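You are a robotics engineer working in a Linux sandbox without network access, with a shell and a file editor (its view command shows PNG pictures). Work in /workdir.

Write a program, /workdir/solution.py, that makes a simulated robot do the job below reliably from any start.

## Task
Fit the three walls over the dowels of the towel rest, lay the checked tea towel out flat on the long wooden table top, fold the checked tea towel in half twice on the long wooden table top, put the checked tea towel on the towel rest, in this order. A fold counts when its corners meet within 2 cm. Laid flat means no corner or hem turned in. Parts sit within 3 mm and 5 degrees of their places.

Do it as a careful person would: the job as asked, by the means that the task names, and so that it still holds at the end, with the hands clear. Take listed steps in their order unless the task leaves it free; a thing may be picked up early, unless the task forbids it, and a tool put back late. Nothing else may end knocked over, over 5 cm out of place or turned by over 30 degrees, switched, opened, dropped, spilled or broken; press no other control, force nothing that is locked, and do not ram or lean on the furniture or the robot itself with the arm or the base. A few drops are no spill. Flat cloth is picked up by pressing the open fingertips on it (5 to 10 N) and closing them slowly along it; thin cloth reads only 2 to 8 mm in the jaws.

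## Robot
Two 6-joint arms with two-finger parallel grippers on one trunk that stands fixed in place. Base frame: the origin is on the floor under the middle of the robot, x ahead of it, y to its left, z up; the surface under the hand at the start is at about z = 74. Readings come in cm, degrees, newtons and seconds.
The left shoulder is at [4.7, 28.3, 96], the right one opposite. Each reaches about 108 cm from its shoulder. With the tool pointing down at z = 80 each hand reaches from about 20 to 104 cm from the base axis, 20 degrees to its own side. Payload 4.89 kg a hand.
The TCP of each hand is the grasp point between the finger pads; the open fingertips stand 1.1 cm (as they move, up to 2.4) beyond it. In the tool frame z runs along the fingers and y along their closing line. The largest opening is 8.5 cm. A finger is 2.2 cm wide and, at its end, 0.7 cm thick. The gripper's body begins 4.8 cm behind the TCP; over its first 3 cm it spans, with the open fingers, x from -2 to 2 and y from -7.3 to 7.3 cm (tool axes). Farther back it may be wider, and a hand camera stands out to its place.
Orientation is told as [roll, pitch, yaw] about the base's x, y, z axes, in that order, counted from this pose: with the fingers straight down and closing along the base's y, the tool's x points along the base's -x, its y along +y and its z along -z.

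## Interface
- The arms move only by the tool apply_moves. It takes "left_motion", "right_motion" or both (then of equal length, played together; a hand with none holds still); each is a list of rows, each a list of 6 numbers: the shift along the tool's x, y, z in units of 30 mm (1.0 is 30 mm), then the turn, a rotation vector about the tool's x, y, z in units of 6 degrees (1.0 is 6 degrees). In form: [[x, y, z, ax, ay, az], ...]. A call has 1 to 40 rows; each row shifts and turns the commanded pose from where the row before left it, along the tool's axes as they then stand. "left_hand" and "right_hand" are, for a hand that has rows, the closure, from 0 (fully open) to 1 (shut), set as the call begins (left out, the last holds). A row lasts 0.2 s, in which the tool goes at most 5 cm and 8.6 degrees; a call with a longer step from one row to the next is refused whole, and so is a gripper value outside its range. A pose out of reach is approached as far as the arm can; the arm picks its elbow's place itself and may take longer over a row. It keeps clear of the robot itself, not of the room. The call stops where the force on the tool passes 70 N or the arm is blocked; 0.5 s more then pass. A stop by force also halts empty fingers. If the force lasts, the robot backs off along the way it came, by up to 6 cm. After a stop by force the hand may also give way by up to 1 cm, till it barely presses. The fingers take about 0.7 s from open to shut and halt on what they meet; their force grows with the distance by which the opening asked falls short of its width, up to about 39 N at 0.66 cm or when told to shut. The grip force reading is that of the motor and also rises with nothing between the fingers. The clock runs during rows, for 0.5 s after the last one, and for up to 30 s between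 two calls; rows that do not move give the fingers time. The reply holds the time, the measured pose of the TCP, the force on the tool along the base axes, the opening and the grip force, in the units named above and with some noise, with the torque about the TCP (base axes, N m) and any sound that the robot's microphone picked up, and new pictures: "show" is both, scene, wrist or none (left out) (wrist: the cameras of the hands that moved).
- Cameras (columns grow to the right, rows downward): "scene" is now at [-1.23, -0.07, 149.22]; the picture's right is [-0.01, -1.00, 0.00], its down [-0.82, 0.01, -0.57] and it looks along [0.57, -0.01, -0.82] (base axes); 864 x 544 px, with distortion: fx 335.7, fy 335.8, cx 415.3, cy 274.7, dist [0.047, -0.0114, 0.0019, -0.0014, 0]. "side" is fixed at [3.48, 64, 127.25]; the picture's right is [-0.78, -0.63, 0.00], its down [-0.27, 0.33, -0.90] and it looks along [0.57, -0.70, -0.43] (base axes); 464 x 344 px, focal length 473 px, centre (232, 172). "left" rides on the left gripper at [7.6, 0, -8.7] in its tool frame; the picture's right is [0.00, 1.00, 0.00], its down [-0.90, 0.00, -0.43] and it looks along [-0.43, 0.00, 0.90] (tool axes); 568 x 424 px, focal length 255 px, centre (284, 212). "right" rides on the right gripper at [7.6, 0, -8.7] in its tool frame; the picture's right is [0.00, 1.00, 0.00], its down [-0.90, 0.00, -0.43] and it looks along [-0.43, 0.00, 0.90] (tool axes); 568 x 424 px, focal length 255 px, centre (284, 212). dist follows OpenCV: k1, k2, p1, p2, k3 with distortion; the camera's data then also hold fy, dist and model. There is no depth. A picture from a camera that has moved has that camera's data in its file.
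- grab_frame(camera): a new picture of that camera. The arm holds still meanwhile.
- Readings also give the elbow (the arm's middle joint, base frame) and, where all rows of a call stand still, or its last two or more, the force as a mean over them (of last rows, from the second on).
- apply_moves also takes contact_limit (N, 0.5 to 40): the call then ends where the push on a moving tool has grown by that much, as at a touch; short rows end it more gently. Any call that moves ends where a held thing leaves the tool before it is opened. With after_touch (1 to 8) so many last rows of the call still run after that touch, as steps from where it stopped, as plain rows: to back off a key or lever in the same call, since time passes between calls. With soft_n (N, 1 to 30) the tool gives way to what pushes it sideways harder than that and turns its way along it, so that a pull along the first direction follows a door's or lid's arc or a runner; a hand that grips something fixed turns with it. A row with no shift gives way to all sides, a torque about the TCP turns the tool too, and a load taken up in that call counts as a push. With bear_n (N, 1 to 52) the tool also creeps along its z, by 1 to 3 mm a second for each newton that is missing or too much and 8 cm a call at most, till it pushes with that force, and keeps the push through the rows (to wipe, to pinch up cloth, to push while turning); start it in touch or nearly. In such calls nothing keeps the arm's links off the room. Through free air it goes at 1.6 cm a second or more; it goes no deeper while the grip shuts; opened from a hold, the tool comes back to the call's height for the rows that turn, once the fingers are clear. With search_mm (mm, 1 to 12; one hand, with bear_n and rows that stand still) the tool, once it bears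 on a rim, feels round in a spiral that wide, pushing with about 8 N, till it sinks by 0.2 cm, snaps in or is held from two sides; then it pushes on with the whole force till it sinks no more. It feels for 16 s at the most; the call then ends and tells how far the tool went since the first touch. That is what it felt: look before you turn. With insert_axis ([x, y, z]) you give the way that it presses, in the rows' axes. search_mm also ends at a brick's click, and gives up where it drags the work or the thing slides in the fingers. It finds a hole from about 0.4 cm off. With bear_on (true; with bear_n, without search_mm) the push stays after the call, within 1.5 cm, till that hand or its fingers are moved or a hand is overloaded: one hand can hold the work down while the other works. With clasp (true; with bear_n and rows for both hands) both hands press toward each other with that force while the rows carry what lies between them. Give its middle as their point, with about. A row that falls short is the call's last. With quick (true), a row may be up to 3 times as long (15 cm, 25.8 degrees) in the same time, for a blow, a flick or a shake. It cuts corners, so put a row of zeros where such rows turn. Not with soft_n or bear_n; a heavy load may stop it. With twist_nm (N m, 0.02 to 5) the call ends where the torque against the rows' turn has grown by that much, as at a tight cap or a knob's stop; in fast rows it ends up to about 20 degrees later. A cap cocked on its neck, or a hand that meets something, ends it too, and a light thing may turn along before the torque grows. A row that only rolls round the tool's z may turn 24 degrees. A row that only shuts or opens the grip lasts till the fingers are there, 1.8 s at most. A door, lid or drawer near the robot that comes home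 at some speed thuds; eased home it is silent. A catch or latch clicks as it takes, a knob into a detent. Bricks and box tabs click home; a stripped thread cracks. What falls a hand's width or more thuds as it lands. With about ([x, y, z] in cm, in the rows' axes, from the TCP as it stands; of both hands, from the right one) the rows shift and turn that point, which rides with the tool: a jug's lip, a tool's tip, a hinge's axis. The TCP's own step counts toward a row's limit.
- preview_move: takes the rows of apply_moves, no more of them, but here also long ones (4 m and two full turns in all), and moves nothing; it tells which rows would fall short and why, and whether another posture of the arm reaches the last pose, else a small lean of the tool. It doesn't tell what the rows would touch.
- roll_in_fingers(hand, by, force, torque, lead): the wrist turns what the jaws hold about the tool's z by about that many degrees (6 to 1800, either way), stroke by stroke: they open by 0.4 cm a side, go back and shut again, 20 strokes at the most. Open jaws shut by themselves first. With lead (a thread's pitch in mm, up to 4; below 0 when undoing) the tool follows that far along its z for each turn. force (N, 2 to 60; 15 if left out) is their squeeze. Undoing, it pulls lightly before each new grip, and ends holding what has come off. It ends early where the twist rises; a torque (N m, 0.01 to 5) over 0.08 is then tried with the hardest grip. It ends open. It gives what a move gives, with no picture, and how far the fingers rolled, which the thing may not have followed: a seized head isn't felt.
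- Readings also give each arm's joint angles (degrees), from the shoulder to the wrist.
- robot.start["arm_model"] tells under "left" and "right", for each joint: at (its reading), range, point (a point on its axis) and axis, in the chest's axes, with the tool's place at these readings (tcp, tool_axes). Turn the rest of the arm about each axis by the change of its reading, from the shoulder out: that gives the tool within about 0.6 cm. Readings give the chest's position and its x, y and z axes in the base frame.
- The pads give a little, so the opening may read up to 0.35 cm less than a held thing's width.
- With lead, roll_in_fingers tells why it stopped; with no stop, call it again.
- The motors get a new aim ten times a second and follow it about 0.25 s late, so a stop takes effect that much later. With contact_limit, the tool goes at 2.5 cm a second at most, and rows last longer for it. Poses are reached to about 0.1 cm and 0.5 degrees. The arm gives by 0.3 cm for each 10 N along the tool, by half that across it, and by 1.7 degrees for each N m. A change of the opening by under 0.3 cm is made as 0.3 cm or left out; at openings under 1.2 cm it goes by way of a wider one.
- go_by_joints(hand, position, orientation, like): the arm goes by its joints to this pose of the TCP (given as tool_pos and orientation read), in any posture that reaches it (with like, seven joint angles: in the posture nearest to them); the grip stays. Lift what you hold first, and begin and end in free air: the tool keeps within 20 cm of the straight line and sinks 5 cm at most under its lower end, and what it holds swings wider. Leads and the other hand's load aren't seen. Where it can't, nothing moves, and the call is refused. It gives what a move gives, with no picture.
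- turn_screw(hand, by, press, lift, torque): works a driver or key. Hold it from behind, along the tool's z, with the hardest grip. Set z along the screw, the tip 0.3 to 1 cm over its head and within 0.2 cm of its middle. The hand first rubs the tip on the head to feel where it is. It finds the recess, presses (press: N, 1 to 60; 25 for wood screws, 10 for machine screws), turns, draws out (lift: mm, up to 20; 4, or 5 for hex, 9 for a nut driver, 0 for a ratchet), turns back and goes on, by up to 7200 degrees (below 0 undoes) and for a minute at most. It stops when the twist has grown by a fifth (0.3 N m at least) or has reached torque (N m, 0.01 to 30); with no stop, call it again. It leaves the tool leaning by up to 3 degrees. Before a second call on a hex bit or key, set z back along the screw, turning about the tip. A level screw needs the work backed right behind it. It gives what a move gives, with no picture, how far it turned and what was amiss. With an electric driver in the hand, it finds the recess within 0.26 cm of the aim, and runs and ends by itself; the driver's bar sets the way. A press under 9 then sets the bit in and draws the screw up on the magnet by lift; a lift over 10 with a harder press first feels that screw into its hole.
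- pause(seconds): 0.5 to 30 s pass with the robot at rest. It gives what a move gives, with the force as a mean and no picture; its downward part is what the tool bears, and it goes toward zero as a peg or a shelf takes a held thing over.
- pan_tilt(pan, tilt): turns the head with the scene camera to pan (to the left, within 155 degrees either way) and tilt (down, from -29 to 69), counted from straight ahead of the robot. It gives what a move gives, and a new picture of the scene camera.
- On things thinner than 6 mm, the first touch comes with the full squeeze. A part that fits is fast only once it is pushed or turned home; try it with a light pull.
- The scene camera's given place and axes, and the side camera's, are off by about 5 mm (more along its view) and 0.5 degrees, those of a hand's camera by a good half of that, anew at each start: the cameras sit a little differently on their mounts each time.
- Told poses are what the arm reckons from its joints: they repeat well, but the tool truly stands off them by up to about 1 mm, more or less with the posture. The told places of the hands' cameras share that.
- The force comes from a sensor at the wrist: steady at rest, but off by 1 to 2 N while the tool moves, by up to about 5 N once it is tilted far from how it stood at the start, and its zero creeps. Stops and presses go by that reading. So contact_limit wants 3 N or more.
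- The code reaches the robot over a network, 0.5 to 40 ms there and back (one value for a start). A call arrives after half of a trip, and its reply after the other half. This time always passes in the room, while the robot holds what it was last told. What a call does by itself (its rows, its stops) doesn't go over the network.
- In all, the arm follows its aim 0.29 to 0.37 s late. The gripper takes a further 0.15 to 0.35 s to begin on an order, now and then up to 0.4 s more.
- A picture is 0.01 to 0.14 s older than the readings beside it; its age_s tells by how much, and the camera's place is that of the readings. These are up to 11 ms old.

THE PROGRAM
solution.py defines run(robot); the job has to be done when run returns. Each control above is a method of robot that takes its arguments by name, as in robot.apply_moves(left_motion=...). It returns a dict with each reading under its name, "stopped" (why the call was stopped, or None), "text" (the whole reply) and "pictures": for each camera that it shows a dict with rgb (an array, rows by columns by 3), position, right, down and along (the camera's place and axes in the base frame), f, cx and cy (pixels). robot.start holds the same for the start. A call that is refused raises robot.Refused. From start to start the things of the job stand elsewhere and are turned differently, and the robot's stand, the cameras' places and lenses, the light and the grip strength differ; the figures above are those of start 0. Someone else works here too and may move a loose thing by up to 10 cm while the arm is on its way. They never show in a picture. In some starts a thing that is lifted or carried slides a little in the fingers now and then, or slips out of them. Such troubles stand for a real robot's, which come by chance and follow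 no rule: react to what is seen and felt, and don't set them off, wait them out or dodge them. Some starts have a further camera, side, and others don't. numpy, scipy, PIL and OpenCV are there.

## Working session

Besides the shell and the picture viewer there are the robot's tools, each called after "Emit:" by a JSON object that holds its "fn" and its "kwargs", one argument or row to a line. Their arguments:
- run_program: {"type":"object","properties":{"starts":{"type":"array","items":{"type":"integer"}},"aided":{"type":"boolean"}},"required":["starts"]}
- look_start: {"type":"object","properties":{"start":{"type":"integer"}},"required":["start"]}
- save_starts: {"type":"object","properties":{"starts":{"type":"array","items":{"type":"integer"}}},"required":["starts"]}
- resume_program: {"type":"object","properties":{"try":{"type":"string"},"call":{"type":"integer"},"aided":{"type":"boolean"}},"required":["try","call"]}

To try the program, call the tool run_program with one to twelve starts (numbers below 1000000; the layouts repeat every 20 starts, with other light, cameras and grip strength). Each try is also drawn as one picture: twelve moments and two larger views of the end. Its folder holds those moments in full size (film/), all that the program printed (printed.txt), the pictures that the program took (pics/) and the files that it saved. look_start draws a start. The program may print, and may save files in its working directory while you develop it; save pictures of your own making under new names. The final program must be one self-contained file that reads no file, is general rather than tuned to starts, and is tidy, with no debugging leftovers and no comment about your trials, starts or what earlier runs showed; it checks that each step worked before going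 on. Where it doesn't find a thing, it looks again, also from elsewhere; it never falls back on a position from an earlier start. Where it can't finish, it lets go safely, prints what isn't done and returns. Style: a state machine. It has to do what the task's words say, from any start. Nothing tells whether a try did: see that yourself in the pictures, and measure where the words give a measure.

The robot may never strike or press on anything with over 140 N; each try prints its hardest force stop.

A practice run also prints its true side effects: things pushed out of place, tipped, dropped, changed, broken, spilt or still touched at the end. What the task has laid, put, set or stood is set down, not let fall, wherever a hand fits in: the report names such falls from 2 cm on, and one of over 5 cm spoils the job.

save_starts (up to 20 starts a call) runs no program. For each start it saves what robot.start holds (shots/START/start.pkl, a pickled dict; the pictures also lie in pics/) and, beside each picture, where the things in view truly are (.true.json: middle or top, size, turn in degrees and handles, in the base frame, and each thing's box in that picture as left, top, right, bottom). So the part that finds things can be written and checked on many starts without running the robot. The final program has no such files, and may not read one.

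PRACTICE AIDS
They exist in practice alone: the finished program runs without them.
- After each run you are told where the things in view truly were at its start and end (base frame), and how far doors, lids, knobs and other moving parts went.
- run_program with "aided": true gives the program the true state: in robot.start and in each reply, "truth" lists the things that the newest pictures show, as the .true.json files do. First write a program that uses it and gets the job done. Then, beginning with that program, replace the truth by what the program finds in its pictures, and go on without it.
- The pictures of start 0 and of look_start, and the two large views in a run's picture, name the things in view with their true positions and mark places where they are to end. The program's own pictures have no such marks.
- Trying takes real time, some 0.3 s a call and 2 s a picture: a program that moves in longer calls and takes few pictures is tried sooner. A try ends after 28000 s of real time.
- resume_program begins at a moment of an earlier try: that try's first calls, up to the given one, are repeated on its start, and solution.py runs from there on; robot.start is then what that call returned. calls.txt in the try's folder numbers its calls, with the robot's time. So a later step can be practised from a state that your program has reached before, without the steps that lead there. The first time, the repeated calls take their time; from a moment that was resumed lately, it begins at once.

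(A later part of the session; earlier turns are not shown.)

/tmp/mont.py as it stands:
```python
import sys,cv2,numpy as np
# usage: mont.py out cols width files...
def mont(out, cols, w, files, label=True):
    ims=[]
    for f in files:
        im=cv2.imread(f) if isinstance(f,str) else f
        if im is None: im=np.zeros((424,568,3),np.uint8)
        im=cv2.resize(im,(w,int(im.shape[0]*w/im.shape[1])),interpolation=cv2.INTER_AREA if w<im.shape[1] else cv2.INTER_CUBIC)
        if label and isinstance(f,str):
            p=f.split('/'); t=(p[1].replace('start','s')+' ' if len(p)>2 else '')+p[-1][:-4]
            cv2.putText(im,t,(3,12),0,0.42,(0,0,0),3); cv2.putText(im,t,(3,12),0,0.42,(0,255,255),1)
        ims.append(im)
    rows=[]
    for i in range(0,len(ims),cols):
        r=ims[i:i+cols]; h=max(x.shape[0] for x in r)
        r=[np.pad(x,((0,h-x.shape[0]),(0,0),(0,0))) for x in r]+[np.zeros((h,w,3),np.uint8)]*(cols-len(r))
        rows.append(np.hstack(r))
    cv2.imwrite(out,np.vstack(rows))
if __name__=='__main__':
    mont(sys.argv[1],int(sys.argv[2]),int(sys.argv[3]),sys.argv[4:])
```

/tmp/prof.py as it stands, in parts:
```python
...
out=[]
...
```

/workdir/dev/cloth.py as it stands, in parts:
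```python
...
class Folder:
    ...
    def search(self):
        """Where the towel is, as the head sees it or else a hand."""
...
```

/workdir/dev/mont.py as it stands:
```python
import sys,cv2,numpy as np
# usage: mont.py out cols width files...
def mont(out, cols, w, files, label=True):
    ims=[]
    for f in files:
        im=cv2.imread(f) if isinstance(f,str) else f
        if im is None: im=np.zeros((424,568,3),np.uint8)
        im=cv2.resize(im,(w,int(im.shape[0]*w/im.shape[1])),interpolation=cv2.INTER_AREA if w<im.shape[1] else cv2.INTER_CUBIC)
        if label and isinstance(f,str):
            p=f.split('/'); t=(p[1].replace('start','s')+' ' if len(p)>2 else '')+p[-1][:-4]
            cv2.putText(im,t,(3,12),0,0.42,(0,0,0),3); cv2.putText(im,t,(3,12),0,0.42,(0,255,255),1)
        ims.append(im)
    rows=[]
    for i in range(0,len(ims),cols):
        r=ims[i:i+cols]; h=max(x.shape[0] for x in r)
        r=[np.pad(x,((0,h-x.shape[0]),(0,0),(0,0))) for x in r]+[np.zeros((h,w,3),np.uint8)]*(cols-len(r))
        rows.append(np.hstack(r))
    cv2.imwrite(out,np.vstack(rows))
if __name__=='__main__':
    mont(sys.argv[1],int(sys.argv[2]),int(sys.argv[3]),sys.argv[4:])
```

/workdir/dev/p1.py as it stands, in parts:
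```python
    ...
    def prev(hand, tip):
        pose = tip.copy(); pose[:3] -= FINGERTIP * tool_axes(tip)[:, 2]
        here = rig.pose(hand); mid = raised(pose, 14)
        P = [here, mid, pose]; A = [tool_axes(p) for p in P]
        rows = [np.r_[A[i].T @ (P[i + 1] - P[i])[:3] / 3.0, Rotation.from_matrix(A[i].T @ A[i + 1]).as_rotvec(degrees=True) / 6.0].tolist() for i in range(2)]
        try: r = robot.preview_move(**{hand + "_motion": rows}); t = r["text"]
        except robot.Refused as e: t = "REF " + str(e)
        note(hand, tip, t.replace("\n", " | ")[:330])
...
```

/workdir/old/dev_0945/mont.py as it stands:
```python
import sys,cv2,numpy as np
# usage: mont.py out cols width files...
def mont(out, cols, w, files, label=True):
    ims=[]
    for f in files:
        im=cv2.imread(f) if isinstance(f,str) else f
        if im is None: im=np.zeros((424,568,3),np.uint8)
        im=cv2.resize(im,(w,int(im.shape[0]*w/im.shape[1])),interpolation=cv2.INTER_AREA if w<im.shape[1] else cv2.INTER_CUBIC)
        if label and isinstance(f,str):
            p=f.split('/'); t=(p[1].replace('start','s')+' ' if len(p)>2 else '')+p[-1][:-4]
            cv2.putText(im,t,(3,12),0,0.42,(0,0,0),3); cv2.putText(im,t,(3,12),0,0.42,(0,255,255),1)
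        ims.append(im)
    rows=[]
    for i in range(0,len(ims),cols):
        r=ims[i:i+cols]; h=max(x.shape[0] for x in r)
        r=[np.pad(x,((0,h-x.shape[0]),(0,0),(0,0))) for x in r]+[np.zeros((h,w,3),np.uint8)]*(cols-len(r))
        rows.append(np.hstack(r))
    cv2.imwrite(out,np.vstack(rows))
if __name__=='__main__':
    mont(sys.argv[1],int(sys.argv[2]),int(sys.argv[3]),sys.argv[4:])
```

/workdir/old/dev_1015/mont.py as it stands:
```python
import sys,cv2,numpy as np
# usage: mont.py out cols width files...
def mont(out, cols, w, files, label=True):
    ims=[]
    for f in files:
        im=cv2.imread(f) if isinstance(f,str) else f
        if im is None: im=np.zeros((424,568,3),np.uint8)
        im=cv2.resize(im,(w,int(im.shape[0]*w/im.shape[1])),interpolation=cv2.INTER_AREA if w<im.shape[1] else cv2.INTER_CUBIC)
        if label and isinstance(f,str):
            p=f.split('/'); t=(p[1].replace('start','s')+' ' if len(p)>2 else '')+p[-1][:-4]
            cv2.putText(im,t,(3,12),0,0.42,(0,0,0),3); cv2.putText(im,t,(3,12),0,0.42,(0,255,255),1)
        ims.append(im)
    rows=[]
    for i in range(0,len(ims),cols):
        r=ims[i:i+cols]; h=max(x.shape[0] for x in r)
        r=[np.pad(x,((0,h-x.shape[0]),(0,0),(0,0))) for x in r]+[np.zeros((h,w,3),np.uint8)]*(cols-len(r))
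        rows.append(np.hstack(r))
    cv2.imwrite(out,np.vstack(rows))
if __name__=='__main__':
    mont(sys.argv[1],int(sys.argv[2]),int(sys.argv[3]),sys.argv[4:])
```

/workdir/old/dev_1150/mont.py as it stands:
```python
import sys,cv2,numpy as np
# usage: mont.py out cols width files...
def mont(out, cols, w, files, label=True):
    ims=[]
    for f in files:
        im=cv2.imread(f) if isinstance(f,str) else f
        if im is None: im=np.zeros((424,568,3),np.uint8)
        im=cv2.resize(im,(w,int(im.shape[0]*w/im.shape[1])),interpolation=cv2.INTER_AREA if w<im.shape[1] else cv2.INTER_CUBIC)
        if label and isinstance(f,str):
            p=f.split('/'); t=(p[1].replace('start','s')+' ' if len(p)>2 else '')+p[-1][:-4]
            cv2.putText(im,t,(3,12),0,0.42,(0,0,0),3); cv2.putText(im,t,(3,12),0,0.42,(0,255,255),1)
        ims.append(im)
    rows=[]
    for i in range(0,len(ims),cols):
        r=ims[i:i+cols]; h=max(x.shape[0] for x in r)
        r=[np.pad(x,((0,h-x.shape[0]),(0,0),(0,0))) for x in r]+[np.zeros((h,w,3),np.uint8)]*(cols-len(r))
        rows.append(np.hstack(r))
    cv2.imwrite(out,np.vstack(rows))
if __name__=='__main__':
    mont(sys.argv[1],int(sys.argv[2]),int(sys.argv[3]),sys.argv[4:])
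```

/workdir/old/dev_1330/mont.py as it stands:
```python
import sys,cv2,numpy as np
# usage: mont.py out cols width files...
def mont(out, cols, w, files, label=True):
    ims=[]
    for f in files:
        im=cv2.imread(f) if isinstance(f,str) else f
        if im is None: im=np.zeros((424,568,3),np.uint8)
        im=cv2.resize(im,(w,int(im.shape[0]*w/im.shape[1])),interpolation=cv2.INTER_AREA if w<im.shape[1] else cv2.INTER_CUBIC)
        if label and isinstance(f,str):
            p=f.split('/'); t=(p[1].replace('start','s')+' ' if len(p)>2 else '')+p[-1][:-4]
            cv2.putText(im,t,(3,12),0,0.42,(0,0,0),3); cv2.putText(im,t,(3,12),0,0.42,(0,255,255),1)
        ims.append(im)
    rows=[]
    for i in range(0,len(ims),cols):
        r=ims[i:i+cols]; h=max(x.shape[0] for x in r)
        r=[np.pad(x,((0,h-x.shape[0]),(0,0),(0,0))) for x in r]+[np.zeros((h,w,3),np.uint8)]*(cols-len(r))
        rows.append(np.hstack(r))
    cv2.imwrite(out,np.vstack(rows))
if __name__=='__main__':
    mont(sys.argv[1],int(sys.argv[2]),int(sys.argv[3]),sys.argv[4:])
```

```bash
cd /workdir && python3 dev/mont.py v/a.png 4 480 runs/046_start123/pics/449_right.png runs/046_start123/pics/459_left.png runs/046_start123/pics/466_right.png runs/046_start123/pics/473_right.png runs/046_start128/pics/274_right.png runs/046_start128/pics/282_left.png runs/046_start128/pics/290_right.png runs/046_start128/pics/298_right.png runs/046_start123/pics/444_right.png runs/046_start123/pics/447_left.png runs/046_start128/pics/268_right.png runs/046_start128/pics/272_left.png
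```

```text
(no output)
```

View /workdir/v/a.png

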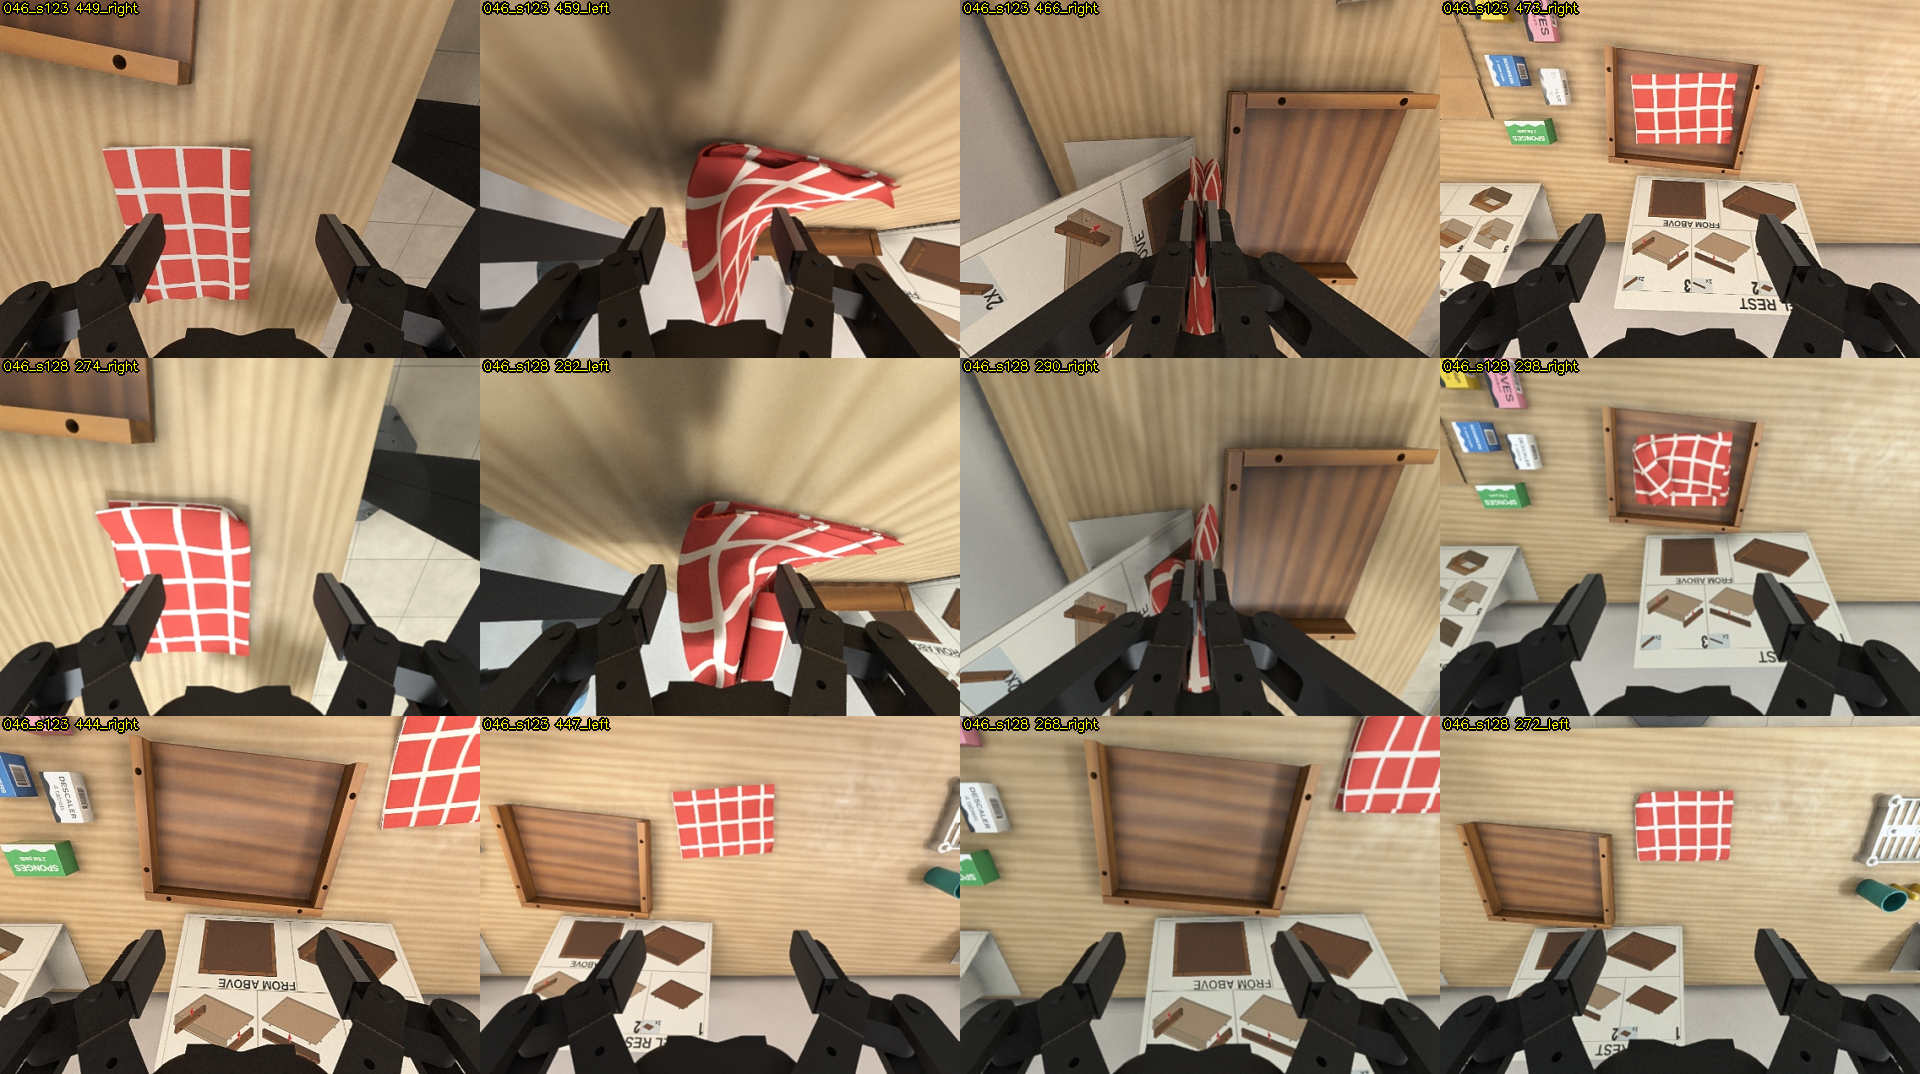

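```bash
cd /workdir && cat > dev/folds.py <<'E'
import sys,re,glob,numpy as np,ast
np.set_printoptions(precision=1,suppress=True,linewidth=200)
for d in sorted(sum([glob.glob(f'/workdir/runs/{r}_*') for r in sys.argv[1].split(',')],[])):
    try: L=open(d+'/log.txt').read().split('\n')
    except: continue
    last=None; prev=None; pin=[]
    for l in L:
        if 'STATE' in l and 'survey' not in l and 'check' not in l:
            last=l.split('STATE')[1].strip(); pin=[]
            if last=='fold_across' and prev is not None: print(d.split('/')[-1],'flat z',prev[0][:,2]-74,'top',prev[2],'open',prev[1])
        if 'pinched' in l or 'squeezed' in l: pin+=re.findall(r"', ([\d.]+),",l) or [l.split()[-2]]
        m=re.search(r'seen (\[\[.*\]\]) ([\d.]+) ([\d.]+)',l)
        if m:
            K=np.array(ast.literal_eval(m.group(1))); prev=(K,m.group(2),m.group(3))
            if last=='fold_across':
                P=sorted([(np.linalg.norm(K[i]-K[j]),i,j) for i in range(4) for j in range(i)])[:2]
                print('     half ',[( (K[i]-K[j]).round(1).tolist(), (K[[i,j],2]-74).round(1).tolist()) for _,i,j in P],'top',m.group(3),pin); last=None
            elif last in('fold_along','put_on_rest'):
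                o=np.argsort(K[:,2]); D=K[o]-K.mean(0)
                print('     %-5s'%last[-5:],'dx',D[:,0],'dy',D[:,1],'z',K[o,2]-74,'max3 %.1f max2 %.1f'%(max(np.linalg.norm(a-b) for a in K for b in K),max(np.linalg.norm((a-b)[:2]) for a in K for b in K)),'top',m.group(3),pin); last=None
E
python3 dev/folds.py 034,042,043,044,046
```

```text
042_start41 flat z [0.1 0.1 0.5 0.1] top 74.60 open 1.00
042_start42 flat z [0.3 0.1 0.8 0.1] top 75.00 open 0.98
     half  [([-0.6, 0.0, -0.5], [0.3, 0.8]), ([0.9, 0.5, 0.1], [0.2, 0.1])] top 75.60 ['0.29', '0.29']
     along dx [ 2.  -0.7 -1.  -0.2] dy [-1.  -0.2  0.9  0.1] z [0.1 0.1 0.5 1.1] max3 3.6 max2 3.6 top 76.50 ['0.29', '0.33']
042_start46 flat z [0.5 0.1 0.1 0.1] top 74.60 open 1.00
     half  [([-0.4, 0.7, 0.1], [0.5, 0.4]), ([0.5, -0.4, -0.6], [0.1, 0.7])] top 75.40 ['0.28', '0.28']
     along dx [-1.   0.5  0.4  0. ] dy [ 0.6 -0.4 -0.2  0.2] z [0.1 0.1 0.5 0.7] max3 1.8 max2 1.8 top 76.50 ['0.24', '0.40']
042_start59 flat z [0.1 0.2 0.1 0.3] top 74.60 open 1.00
     half  [([0.1, -0.4, -0.2], [0.1, 0.3]), ([0.0, 0.5, 0.3], [0.8, 0.5])] top 75.50 ['0.23', '0.28']
042_start59 flat z [0.1 0.1 0.6 0.1] top 74.60 open 1.00
     half  [([0.6, -0.3, -0.1], [0.2, 0.3]), ([-0.7, 0.7, 0.2], [0.3, 0.1])] top 75.40 ['0.28', '0.23']
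043_start61 flat z [0.1 0.1 0.5 0.1] top 74.50 open 1.00
044_start90 flat z [0.1 0.6 0.1 0.1] top 74.60 open 1.00
     half  [([0.1, -0.1, -0.2], [0.1, 0.3]), ([-0.1, 0.5, 0.4], [0.9, 0.5])] top 76.00 ['0.27', '0.23']
     along dx [ 0.4 -1.1  0.4  0.2] dy [ 0.1  0.2 -0.4  0.1] z [0.1 0.1 0.8 1.2] max3 1.8 max2 1.6 top 75.70 ['0.53', '0.42']
     _rest dx [-0.7 -1.   1.   0.5] dy [-1.7  1.3  0.   0.3] z [1.3 1.3 1.8 2.4] max3 3.0 max2 3.0 top 77.20 ['0.34', '0.34']
044_start97 flat z [0.1 1.2 0.1 1. ] top 75.20 open 1.00
     half  [([0.2, -0.6, -0.1], [0.1, 0.2]), ([-0.6, 0.3, 1.5], [1.6, 0.1])] top 75.60 ['0.23', '0.27']
046_start119 flat z [0.1 0.2 0.1 0.2] top 74.60 open 1.00
     half  [([0.0, 0.0, -0.2], [0.1, 0.3]), ([-0.2, 0.4, 0.0], [0.5, 0.5])] top 75.00 ['0.28', '0.28']
046_start123 flat z [0.4 1.3 0.1 0.9] top 75.30 open 1.00
     half  [([0.5, -0.3, -0.1], [0.1, 0.2]), ([-0.9, -0.1, 1.6], [1.7, 0.1])] top 75.70 ['0.29', '0.29']
     along dx [ 0.5 -0.4  0.4 -0.5] dy [-0.2  0.2  0.2 -0.2] z [0.4 0.4 0.5 2. ] max3 1.9 max2 1.0 top 76.00 ['0.32', '0.38']
     _rest dx [ 0.5 -0.2  0.5 -0.9] dy [-0.1  0.5  0.1 -0.5] z [1.6 1.6 1.7 3.5] max3 2.4 max2 1.5 top 77.50 ['0.51', '0.45']
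046_start125 flat z [0.1 0.1 1.  0.1] top 75.00 open 0.99
     half  [([0.6, 0.3, 0.0], [0.5, 0.5]), ([-0.4, -0.1, -0.8], [0.2, 1.0])] top 76.30 ['0.28', '0.24']
046_start128 flat z [0.1 0.1 0.3 0.1] top 74.50 open 1.00
     half  [([0.2, 0.2, 0.1], [0.2, 0.1]), ([-0.3, -0.1, -0.3], [0.3, 0.6])] top 75.20 ['0.31', '0.31']
     along dx [-0.8  0.3  0.6 -0. ] dy [-0.2 -0.1  0.1  0.2] z [0.1 0.2 0.6 0.9] max3 1.5 max2 1.4 top 76.20 ['0.23', '0.57']
     _rest dx [-0.5  0.5  1.  -1. ] dy [ 0.9  0.6  0.1 -1.6] z [1.3 1.4 1.8 2.9] max3 3.0 max2 2.6 top 79.80 ['0.21', '0.31']
046_start131 flat z [0.1 0.5 0.4 0.1] top 74.70 open 1.00
     half  [([0.2, -0.5, -0.4], [0.5, 0.9]), ([-0.2, 0.6, 0.3], [0.7, 0.4])] top 75.50 ['0.28', '0.28']
```

```bash
cd /workdir && cat > dev/cz.py <<'E'
import sys,re,glob,numpy as np,ast
for d in sys.argv[1:]:
    L=open(d+'/log.txt').read().split('\n'); out=[]; last=''
    for l in L:
        if 'STATE' in l and 'survey' not in l and 'check' not in l: last=l.split('STATE')[1].strip()
        m=re.search(r'seen (\[\[.*\]\]) ([\d.]+) ([\d.]+)',l)
        if m and last in ('open_out','lay_again','smooth','fold_across'):
            K=np.array(ast.literal_eval(m.group(1)))
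            out.append('%s[%s]'%(last[:3],' '.join('%.1f%s'%(k[2]-74,'n' if k[0]<K[:,0].mean() else 'f') for k in K)))
    print(d[-3:],' '.join(out))
E
python3 dev/cz.py runs/046_* runs/044_*; ls runs/046_start123/sk_04[3-9]* runs/046_start123/sk_05*
```

```text
114 ope[0.4n 0.1n 0.4f 0.2f] lay[0.1n 0.1n 0.1f 0.1f] lay[0.1n 0.1n 0.1f 0.1f] lay[0.1n 0.1n 0.1f 0.1f] lay[0.1n 0.3n 0.1f 0.1f] ope[0.1n 0.1n 0.1f 0.1f] smo[0.1n 0.1n 0.1f 0.1f] lay[0.1n 0.1n 0.1f 0.1f]
119 ope[0.1f 0.1f 0.3n 0.1n] lay[0.1f 0.2f 0.1n 2.1n] smo[0.2f 0.1f 0.1n 0.5n] lay[0.1f 0.8f 0.1n 1.1n] lay[0.1f 0.4f 0.3n 0.6n] smo[0.1f 0.2f 0.1n 0.6n] smo[0.1f 0.2f 0.1n 0.6n] lay[0.1f 0.7f 0.1n 0.6n] lay[0.1f 0.5f 0.2n 0.1n] smo[0.1f 0.2f 0.1n 0.4n] smo[0.1f 0.2f 0.1n 0.2n] fol[0.5f 0.5f 0.3n 0.1n]
123 ope[0.3f 2.5f 0.1n 0.9n] lay[0.7f 1.3f 0.1n 1.0n] lay[0.4f 1.3f 0.1n 0.9n] smo[0.4f 1.3f 0.1n 0.9n] fol[0.1f 1.7f 0.2n 0.1n]
125 ope[0.1n 0.1n 0.4f 0.1f] lay[0.1n 0.1n 0.3f 0.1f] lay[0.1n 0.1n 0.8f 0.1f] lay[0.1n 0.1n 0.2f 0.1f] lay[0.1n 0.1n 0.1f 0.1f] lay[0.2n 0.1n 0.4f 0.1f] ope[0.1n 0.1n 1.9f 0.5f] smo[0.1n 0.1n 1.0f 0.1f] fol[0.5n 0.5n 1.0f 0.2f]
128 ope[0.1n 0.1n 1.9f 0.1f] smo[0.1n 0.1n 0.3f 0.1f] fol[0.1n 0.2n 0.6f 0.3f] ope[1.1f 0.2f 0.1n 0.1n] lay[0.4f 0.1f 0.1n 0.1n]
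131 ope[0.1f 0.5f 0.1n 0.1n] lay[0.1f 0.4f 0.1n 0.1n] lay[0.1f 0.3f 0.1n 0.1n] lay[0.1f 0.5f 0.2n 0.1n] smo[0.1f 0.5f 0.4n 0.1n] fol[0.4f 0.7f 0.9n 0.5n]
t81 ope[0.1n 0.3n 1.0f 0.6f] lay[0.1n 0.1n 0.4f 0.1f] lay[0.1n 0.1n 0.1f 0.1f] lay[0.1n 0.1n 0.1f 0.8f] lay[0.1n 0.1n 0.1f 0.1f] lay[0.1n 0.2n 0.1f 0.1f]
t83 ope[0.9f 0.1f 0.1n 2.6n] lay[1.2f 0.1f 0.1n 2.4n] lay[1.6f 0.2f 0.1n 2.9n] lay[0.1f 0.1f 0.1n 2.4n] lay[0.2f 0.1f 0.1n 3.3n] lay[0.1f 0.1f 0.1n 2.5n] lay[0.1f 0.1f 0.1n 0.1n]
t86 ope[0.1n 0.1n 0.1f 0.1f] lay[0.1n 0.1n 0.1f 1.3f] lay[0.1n 0.1n 0.1f 1.3f] lay[0.1n 0.1n 0.1f 1.1f] smo[0.1n 0.2n 0.1f 0.5f] lay[0.1n 0.1n 0.1f 0.1f] ope[0.6f 0.1f 0.1n 1.0n] lay[0.6f 0.1f 0.1n 0.1n]
t90 ope[0.1f 0.5f 0.1n 0.2n] lay[0.1f 0.7f 0.1n 0.1n] smo[0.1f 0.6f 0.1n 0.1n] fol[0.5f 0.9f 0.3n 0.1n]
t97 lay[0.1n 0.5n 0.1f 0.1f] lay[0.1n 0.1n 0.1f 0.1f] lay[0.1n 0.2n 0.1f 0.7f] lay[0.1n 0.2n 0.1f 0.3f] lay[0.1n 0.1n 0.1f 0.1f] ope[0.1n 1.5n 1.6f 2.4f] lay[0.1n 1.6n 0.1f 1.1f] smo[0.1n 1.2n 0.1f 1.0f] fol[0.2n 0.1n 0.1f 1.6f]
t98 ope[0.1n 0.8n 1.3f 0.1f] smo[0.1n 0.5n 0.4f 1.0f] smo[0.1n 0.5n 0.3f 0.9f] lay[0.1n 0.1n 0.2f 1.0f] lay[0.1n 0.1n 0.1f 0.3f] lay[0.1n 0.1n 0.1f 0.1f] lay[0.1n 3.4n 0.3f 0.8f] lay[0.1n 0.1n 0.1f 0.2f] ope[0.1n 0.1n 0.1f 0.1f] lay[0.1n 0.1n 0.1f 0.1f]
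runs/046_start123/sk_043_survey.png
runs/046_start123/sk_044_close.png
runs/046_start123/sk_045_close.png
runs/046_start123/sk_046_close.png
runs/046_start123/sk_047_close.png
runs/046_start123/sk_048_survey.png
runs/046_start123/sk_049_unmoved.png
runs/046_start123/sk_050_unmoved.png
runs/046_start123/sk_051_survey.png
runs/046_start123/sk_052_unmoved.png
runs/046_start123/sk_053_survey.png
runs/046_start123/sk_054_unmoved.png
runs/046_start123/sk_055_survey.png
```

```bash
cd /workdir && python3 dev/pairs.py 046 smooth,open_out
```

```text
19
```

View /workdir/v/a.png

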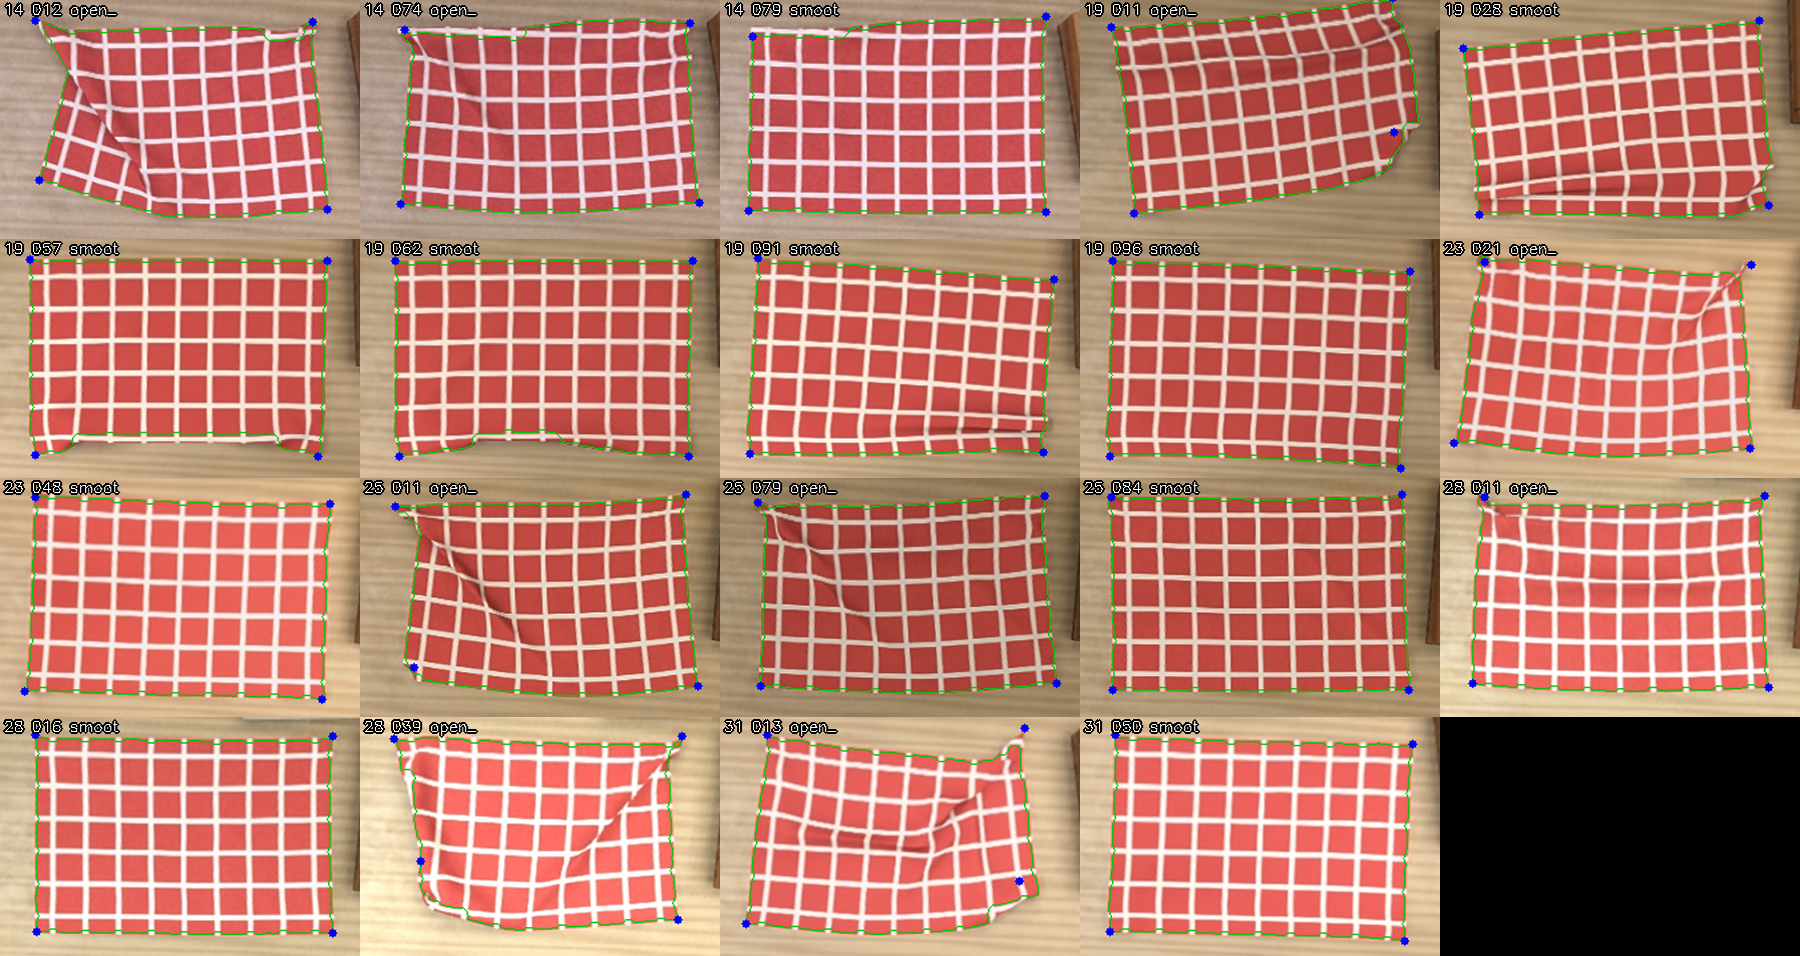

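```bash
cd /workdir
ls -d runs/03[1-9]* runs/04[01]*; for d in runs/039* runs/040* runs/041* runs/038*; do echo == $d; cut -c1-220 $d/log.txt | tail -12; done; python3 dev/mont.py v/a.png 4 480 runs/046_start123/sk_054_unmoved.png runs/046_start128/sk_022_unmoved.png $(ls runs/044_start90/sk_*unmoved.png | tail -1) runs/046_start128/sk_020_unmoved.png
```

```text
runs/031_start0
runs/031_start1
runs/031_start10
runs/031_start13
runs/031_start16
runs/031_start6
runs/032_start13
runs/033_start10
runs/034_start20
runs/034_start21
runs/034_start22
runs/034_start26
runs/034_start30
runs/034_start36
runs/035_start20
runs/036_start20
runs/037_start20
runs/038_start20
runs/039_start20
runs/040_start1
runs/041_start0
runs/041_start1
runs/041_start10
runs/041_start16
runs/041_start19
runs/041_start6
== runs/039_start20
[  14|476.5]    seen [[56.0, 24.2, 74.9], [55.6, 24.5, 75.0], [55.2, 24.4, 74.3], [56.2, 23.8, 74.7]] 0.27 75.30 gaps [0.5, 1.2, 0.5, 0.8, 1.0, 1.0]
[  14|476.5] [14.9  21.91] [49.55 12.77  3.18]
[  84|493.2]    pinched 4.60 () [('right', 0.48, 10.7)]
[  84|493.2] []
[  86|493.2] pinched    mean [55.6 23.4 74.7] dx [-0.1  0.2  0.4 -0.5] dy [ 0.3 -0.1 -0.5  0.2] z [75.  74.9 74.7 74.3] MAX 1.2 top 77.80 w 8.52 0.48
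[ 113|496.0] tent       mean [54.3 18.2 74.8] dx [ 0.   0.2  0.1 -0.4] dy [ 0.4 -0.2 -0.6  0.3] z [75.1 74.9 74.7 74.3] MAX 1.1 top 89.80 w 8.52 0.48
[ 149|499.1] in         mean [54.1 18.  74.8] dx [ 0.1  0.2  0.2 -0.4] dy [ 0.4 -0.2 -0.6  0.3] z [75.1 74.9 74.7 74.3] MAX 1.2 top 89.80 w 6.53 0.48
[ 172|502.2] shut       mean [53.8 17.5 74.8] dx [ 0.   0.2  0.1 -0.5] dy [ 0.4 -0.1 -0.6  0.4] z [75.1 74.9 74.7 74.3] MAX 1.2 top 89.80 w 0.48 0.48
[ 194|504.8] level      mean [44.4 23.6 75.4] dx [ 1.2  0.4  0.  -1.8] dy [-0.1 -0.4 -0.4  0.8] z [75.9 75.1 75.2 75.5] MAX 3.2 top 89.90 w 0.48 0.48
[ 220|508.5] hang       mean [63.6 25.2 79.8] dx [ 1.4  0.5  0.1 -1.9] dy [-0.2 -0.3 -0.3  0.7] z [80.3 79.6 79.6 79.9] MAX 3.4 top 94.20 w 0.48 0.48
[ 265|514.3] drag2      mean [52.6 25.  75. ] dx [-0.3  0.5  0.4 -0.7] dy [-0.1 -0.2 -0.2  0.4] z [75.7 75.  74.8 74.4] MAX 1.5 top 78.40 w 0.48 0.43
[ 282|518.2] free       mean [52.6 25.1 74.9] dx [-0.2  0.6  0.4 -0.7] dy [-0.  -0.1 -0.2  0.4] z [75.7 74.9 74.7 74.4] MAX 1.5 top 75.70 w 3.48 3.55
== runs/040_start1
[   8|  2.9] right [ 22.8 -30.   75.3 -90.   -0.   -0. ] right hand would fall short: row 1, 2 (row 1: the arm would meet the robot's body; short by 0.8 cm and 3.0 degrees; another posture of the arm reaches the last pos
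[   8|  2.9] right [ 22.8 -30.   75.3 -90.  -20.   -0. ] right hand would fall short: row 2 (row 2: the arm would meet the robot's body; short by 1.2 cm and 0.0 degrees; no clear posture reaches the last pose from here; 
[   8|  2.9] right [ 22.8 -30.   75.3 -90.  -35.   -0. ] right hand would fall short: row 2 (row 2: the arm would meet the robot's body; short by 0.7 cm and 0.0 degrees; no clear posture reaches the last pose from here; 
[   9|  2.9] right [ 22.8 -40.   75.3 -90.   -0.   -0. ] right hand would fall short: row 1, 2 (row 1: the arm would meet the robot's body; short by 3.1 cm and 9.0 degrees; no clear posture reaches the last pose from her
[   9|  2.9] right [ 22.8 -40.   75.3 -90.  -20.   -0. ] right hand would fall short: row 2 (row 2: the arm would meet the robot's body; short by 10.9 cm and 0.0 degrees; another posture of the arm reaches the last pose)
[   9|  2.9] right [ 22.8 -40.   75.3 -90.  -35.   -0. ] right hand would fall short: row 2 (row 2: the arm would meet the robot's body; short by 8.8 cm and 0.0 degrees; no clear posture reaches the last pose from here; 
[  14|  6.2] left [ 21.  -15.   75.3 -90.    0.    0. ] left hand would fall short: row 2 (row 2: the arm would meet the robot's body; short by 3.5 cm and 0.0 degrees; no clear posture reaches the last pose from here)
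[  15|  6.2] left [ 21.  -30.   75.3 -90.    0.    0. ] left hand would fall short: row 1, 2 (row 1: the arm would meet the other arm; short by 11.1 cm and 25.0 degrees; no clear posture reaches the last pose from here)
[  15|  6.2] left [ 21.  -40.   75.3 -90.    0.    0. ] left hand would fall short: row 1, 2 (row 1: the arm would meet the other arm; short by 18.2 cm and 35.0 degrees; no clear posture reaches the last pose from here)
[  16|  6.2] left [ 22.8 -15.   75.3 -90.    0.    0. ] every row is in reach
[  16|  6.2] left [ 22.8 -30.   75.3 -90.    0.    0. ] left hand would fall short: row 1, 2 (row 1: the arm would meet the other arm; short by 9.8 cm and 22.0 degrees; no clear posture reaches the last pose from here; i
[  16|  6.2] left [ 22.8 -40.   75.3 -90.    0.    0. ] left hand would fall short: row 1, 2 (row 1: the arm would meet the other arm; short by 16.5 cm and 32.0 degrees; no clear posture reaches the last pose from here; 
== runs/041_start0
[ 472|279.4] walls [] ['short']
[ 482|286.3] stray short [ 32.26 -17.82  81.  ] upright [] [('l', [70.6, -19.5, 77.0], -85.0, 0), ('s', [57.4, -5.9, 77.0], 5.0, 180), ('s', [31.6, -18.0, 74.8], -99.0, 90)]
[ 492|295.8] shift [ 32.26 -17.82  81.  ] 3.60 0 0.00 7.80 [ 0.07 -0.    0.02  0.   -0.05 -0.3 ]
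[ 497|298.5] closed 3.61 [ 1.   0.9 -0.6]
[ 513|309.8] handover 1.61 3.61 [-0.1  0.6 -1.5] [-0.2 -0.8 -0.8]
[ 554|333.3] inspect [ 59.68 -20.45 -84.81] [0, 2, 3, 4, 5, 1] {0, 1} [0.03 0.02 0.05 0.01 0.06 0.1 ]
[ 558|335.4] walls [('short', array([ 41.7 , -14.26,  95.31]))] []
[ 584|351.5] aim dowel off [-0.12 -0.06] hole in tool [-6.93  0.05] wall dir 0.36 turn -0.47
[ 596|357.9] inserted [ 0.01  0.    1.67  0.17  0.32 -0.17] [-0.6 -0.2 -1.3] [0.03, -0.11, -0.01]
[ 616|366.3] searched [-0.32  0.22 -0.05  0.17 -0.59 -0.15] [-0.4 -0.6 -0.3]
[ 620|368.2] pressed [-0.31  0.2  -0.07  0.17 -0.38 -0.23] [-5.7 -0.5 18.2] [0.15, 0.12, -0.06]
[ 630|374.3] inspect [ 59.5  -20.4  -85.13] [0, 1, 2, 3, 5, 4] {0, 1, 2} [0.06 0.09 0.02 0.07 0.04 0.1 ]
== runs/041_start1
[ 256|153.7] inserted [-0.02 -0.   -0.02 -0.15 -0.    0.1 ] [ 0.5 -0.3 -0.1] [0.05, -0.04, 0.03]
[ 260|155.6] pressed [-0.01  0.01 -0.03 -0.15 -0.    0.1 ] [-3.9 -3.3 19.5] [-0.06, 0.19, 0.03]
[ 270|161.5] inspect [ 50.54 -16.28 -89.13] [0, 2, 3, 4, 5, 1] {0, 1} [0.06 0.08 0.07 0.08 0.05 0.08]
[ 274|163.6] walls [('short', array([ 22.67, -29.78,  89.59]))] []
[ 293|176.0] shift [ 22.67 -29.78  89.59] 1.60 0 0.00 2.80 [-0.03  0.03 -0.03  0.02  0.07 -0.02]
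[ 297|178.0] closed 1.60 [0.5 1.1 2.3]
[ 321|191.6] inspect [ 50.57 -16.2  -89.18] [0, 2, 3, 4, 5, 1] {0, 1} [0.06 0.08 0.07 0.07 0.02 0.11]
[ 324|193.7] walls [('short', array([ 32.31, -10.54,  90.41]))] []
[ 351|209.2] aim dowel off [ 0.01 -0.1 ] hole in tool [-7.18  0.02] wall dir -0.45 turn 0.87
[ 365|215.9] inserted [-0.05  0.05 -0.05 -0.07  0.1   0.1 ] [ 0.7 -0.1  0.3] [0.12, 0.08, -0.04]
[ 369|217.7] pressed [-0.05  0.05 -0.06 -0.07 -0.    0.  ] [-4.2 -0.7 19.4] [0.09, 0.2, -0.04]
[ 378|223.6] inspect [ 50.57 -16.2  -89.13] [0, 1, 2, 3, 4, 5] {0, 1, 2} [0.08 0.06 0.11 0.11 0.15 0.09]
== runs/041_start10
[ 171|103.0] inspect [ 80.9  -15.    83.98] [2, 3, 4, 5, 0, 1] {0} [0.02 0.03 0.02 0.05 0.06 0.05]
[ 175|105.2] walls [('short', array([ 58.52, -27.67,  91.22])), ('short', array([ 52.32, -21.72,  88.77]))] []
[ 206|124.5] aim dowel off [ 0.08 -0.09] hole in tool [-7.13 -0.02] wall dir -0.03 turn 0.21
[ 219|130.9] inserted [ 0.03  0.    1.65 -0.11  0.3  -0.03] [ 0.3  0.  -0.3] [0.02, 0.06, -0.01]
[ 241|140.1] searched [-0.48  0.21 -0.05 -0.71 -0.54 -0.34] [ 0.2 -0.1 -0.1]
[ 247|142.0] pressed [-0.46  0.21 -0.06 -0.72 -0.47 -0.55] [-6.6 -1.  22. ] [0.17, 0.45, -0.02]
[ 256|147.7] inspect [ 80.73 -14.91  83.31] [4, 5, 0, 1, 2, 3] {0, 1} [0.04 0.02 0.07 0.08 0.08 0.05]
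[ 261|149.8] walls [('short', array([ 52.32, -21.68,  88.77]))] []
[ 295|170.2] aim dowel off [0.05 0.01] hole in tool [-7.11 -0.06] wall dir 0.33 turn -0.52
[ 307|176.1] inserted [-0.03  0.   -0.03  0.12 -0.09  0.11] [-1.4 -1.   6.7] [0.05, 0.23, 0.14]
[ 312|178.0] pressed [-0.03  0.   -0.03  0.12 -0.1   0.01] [-4.3 -2.5 18.9] [-0.01, 0.43, 0.07]
[ 321|184.1] inspect [ 80.77 -14.88  83.25] [2, 5, 0, 1, 3, 4] {0, 1, 2} [0.08 0.1  0.09 0.05 0.08 0.08]
== runs/041_start16
[ 283|163.3] searched [ 0.2   0.12 -0.14  0.5   0.11  0.09] [-0.7  0.8  1.3]
[ 289|165.1] pressed [ 0.2   0.12 -0.14  0.5   0.1  -0.01] [-5.   1.3 22. ] [-0.06, 0.26, -0.01]
[ 298|171.1] inspect [ 49.73 -23.4   85.87] [4, 5, 0, 1, 2, 3] {0, 1} [0.01 0.09 0.03 0.1  0.12 0.08]
[ 302|173.2] walls [('short', array([ 23.2 , -25.74,  87.55]))] []
[ 320|186.0] shift [ 23.2  -25.74  87.55] 1.60 0 0.00 2.80 [ 0.04 -0.01 -0.08  0.08 -0.04 -0.29]
[ 323|188.1] closed 1.59 [-0.1  0.6  0.2]
[ 346|200.9] inspect [ 49.72 -23.44  85.92] [4, 5, 0, 1, 2, 3] {0, 1} [0.03 0.1  0.03 0.11 0.12 0.1 ]
[ 350|203.1] walls [('short', array([ 31.46, -18.11,  85.91]))] []
[ 380|220.0] aim dowel off [-0.07  0.07] hole in tool [-7.11  0.09] wall dir -0.39 turn 0.71
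[ 392|226.8] inserted [-0.04 -0.04 -0.01  0.09 -0.1   0.01] [-0.1 -0.7  0.4] [0.01, 0.03, -0.02]
[ 397|228.6] pressed [-0.04 -0.03 -0.02  0.09 -0.21 -0.09] [-5.7 -5.3 18.7] [-0.08, -0.05, -0.1]
[ 407|234.2] inspect [ 49.69 -23.44  85.89] [5, 0, 1, 2, 3, 4] {0, 1, 2} [0.04 0.06 0.09 0.12 0.11 0.12]
== runs/041_start19
[ 171|102.2] inspect [ 59.25 -17.58  91.38] [2, 3, 4, 5, 0, 1] {0} [0.04 0.03 0.03 0.01 0.04 0.1 ]
[ 176|104.3] walls [('short', array([ 38.86, -23.38,  90.  ])), ('short', array([ 35.41, -23.43,  90.41]))] []
[ 209|123.8] aim dowel off [ 0.04 -0.05] hole in tool [-6.99  0.07] wall dir -0.15 turn 0.13
[ 222|130.0] inserted [-0.01  0.03  0.01 -0.03 -0.09 -0.3 ] [-0.5 -1.   1.4] [0.18, 0.07, 0.0]
[ 226|131.8] pressed [ 0.01  0.03  0.   -0.03 -0.09 -0.4 ] [-4.3 -1.3 17.4] [0.15, -0.13, 0.01]
[ 237|137.7] inspect [ 59.27 -17.55  91.47] [4, 5, 0, 1, 2, 3] {0, 1} [0.03 0.01 0.02 0.12 0.07 0.03]
[ 241|139.8] walls [('short', array([ 35.43, -23.41,  90.41]))] []
[ 273|159.7] aim dowel off [0.05 0.01] hole in tool [-7.1  0.1] wall dir -0.42 turn 0.59
[ 279|162.5] inserted [-0.01 -0.04  1.73 -0.19 -0.1  -0.  ] [-1.3 -0.5 -0.2] [-0.02, -0.14, -0.04]
[ 288|166.1] searched [-0.05 -0.07  0.04 -0.09 -0.11  0.2 ] [-0.2  0.  -1.4]
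[ 294|167.9] pressed [-0.04 -0.07  0.03 -0.19 -0.1  -0.  ] [-5.1 -2.7 16.6] [-0.06, -0.25, -0.09]
[ 303|174.0] inspect [ 59.29 -17.55  91.44] [5, 0, 1, 2, 3, 4] {0, 1, 2} [0.03 0.04 0.11 0.09 0.07 0.09]
== runs/041_start6
[ 563|345.4] SETBACK the right hand did not get where it was sent
[ 573|352.1] inspect [ 62.56 -27.13  85.88] [2, 3, 4, 5, 0, 1] {0} [0.04 0.05 0.03 0.02 0.06 0.08]
[ 578|354.3] walls [('short', array([ 42.27, -41.19,  90.82])), ('short', array([ 38.27, -35.59,  94.9 ]))] []
[ 610|374.3] aim dowel off [ 0.04 -0.08] hole in tool [-7.18 -0.05] wall dir -0.18 turn 0.06
[ 618|377.7] inserted [ 0.    0.01  0.19 -0.16 -0.19  0.11] [0.1 1.1 0.3] [0.0, -0.01, -0.05]
[ 623|379.6] pressed [ 0.01  0.01  0.18 -0.06 -0.11 -0.09] [-5.   0.9 17.8] [-0.02, -0.41, 0.0]
[ 632|385.4] inspect [ 62.58 -27.07  85.9 ] [4, 5, 0, 1, 2, 3] {0, 1} [0.07 0.02 0.02 0.14 0.1  0.11]
[ 636|387.6] walls [('short', array([ 38.29, -35.59,  94.49]))] []
[ 667|404.6] aim dowel off [ 0.   -0.04] hole in tool [-7.19 -0.02] wall dir -0.42 turn 0.82
[ 676|409.1] inserted [ 0.04 -0.02  0.   -0.12 -0.31 -0.08] [-2.1 -0.5  0.9] [0.04, -0.1, 0.02]
[ 680|411.0] pressed [ 0.05 -0.02 -0.01 -0.22 -0.21 -0.19] [-5.9 -2.4 18.6] [0.03, -0.03, -0.01]
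[ 689|416.8] inspect [ 62.62 -27.17  85.78] [5, 0, 1, 2, 3, 4] {0, 1, 2} [0.08 0.06 0.1  0.12 0.15 0.14]
== runs/038_start20
[ 143|503.0] drag2      mean [55.4 23.9 74.8] dx [-1.8  0.7  0.7  0.3] dy [ 0.6 -0.3 -0.3  0.1] z [74.8 75.2 75.  74.4] MAX 2.7 top 76.90 w 0.40 1.00
[ 166|507.8] free       mean [55.3 24.  74.9] dx [-1.8  0.8  0.7  0.3] dy [ 0.6 -0.3 -0.2  0.1] z [74.9 75.2 75.  74.4] MAX 2.8 top 76.30 w 3.48 3.48
[ 166|507.8] --- 1.60 5.40 5.00 (3.6, 2.3) 0.90 22 1.00
[ 177|516.2]    seen [[56.1, 23.6, 75.2], [53.5, 24.5, 74.9], [55.6, 24.0, 74.4], [56.0, 23.7, 75.0]] 0.28 76.30 gaps [2.8, 0.8, 0.2, 2.2, 1.0, 2.6]
[ 177|516.2] [14.94 21.96] [49.07 12.81  1.15]
[ 205|524.4] pressed    mean [55.2 24.  74.9] dx [-1.9  0.8  0.8  0.4] dy [ 0.6 -0.4 -0.3  0. ] z [74.9 75.2 75.  74.4] MAX 2.9 top 76.40 w 5.44 5.44
[ 217|526.0] closed     mean [54.5 23.8 74.9] dx [-2.   0.9  0.8  0.4] dy [ 0.5 -0.4 -0.2  0. ] z [74.9 75.2 75.  74.4] MAX 3.1 top 76.40 w 3.55 3.44
[ 233|527.7] closed     mean [54.5 23.6 74.8] dx [-2.7  1.   1.   0.6] dy [ 0.8 -0.4 -0.3  0.1] z [74.8 75.2 75.  74.4] MAX 3.9 top 76.60 w 2.35 2.28
[ 242|528.7] up         mean [54.7 23.7 74.9] dx [-2.8  1.1  1.   0.7] dy [ 0.8 -0.5 -0.4  0. ] z [74.7 75.3 75.1 74.5] MAX 4.2 top 76.70 w 2.28 2.23
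[ 256|530.5] shut       mean [55.1 22.9 74.8] dx [-3.6  1.5  1.3  0.9] dy [ 1.2 -1.3 -0.1  0.3] z [74.5 75.3 75.1 74.5] MAX 5.7 top 77.00 w 0.24 0.65
[ 338|541.7] drag2      mean [56.8 19.2 74.8] dx [-6.1  5.   2.3 -1. ] dy [ 5.2 -6.6 -0.4  1.9] z [74.1 74.9 74.8 75.4] MAX 16.3 top 79.00 w 0.24 0.68
[ 354|545.6] free       mean [56.9 19.1 74.8] dx [-6.2  4.9  2.3 -1.1] dy [ 5.3 -6.6 -0.5  1.9] z [74.1 74.9 74.8 75.5] MAX 16.3 top 78.50 w 3.52 3.48
```

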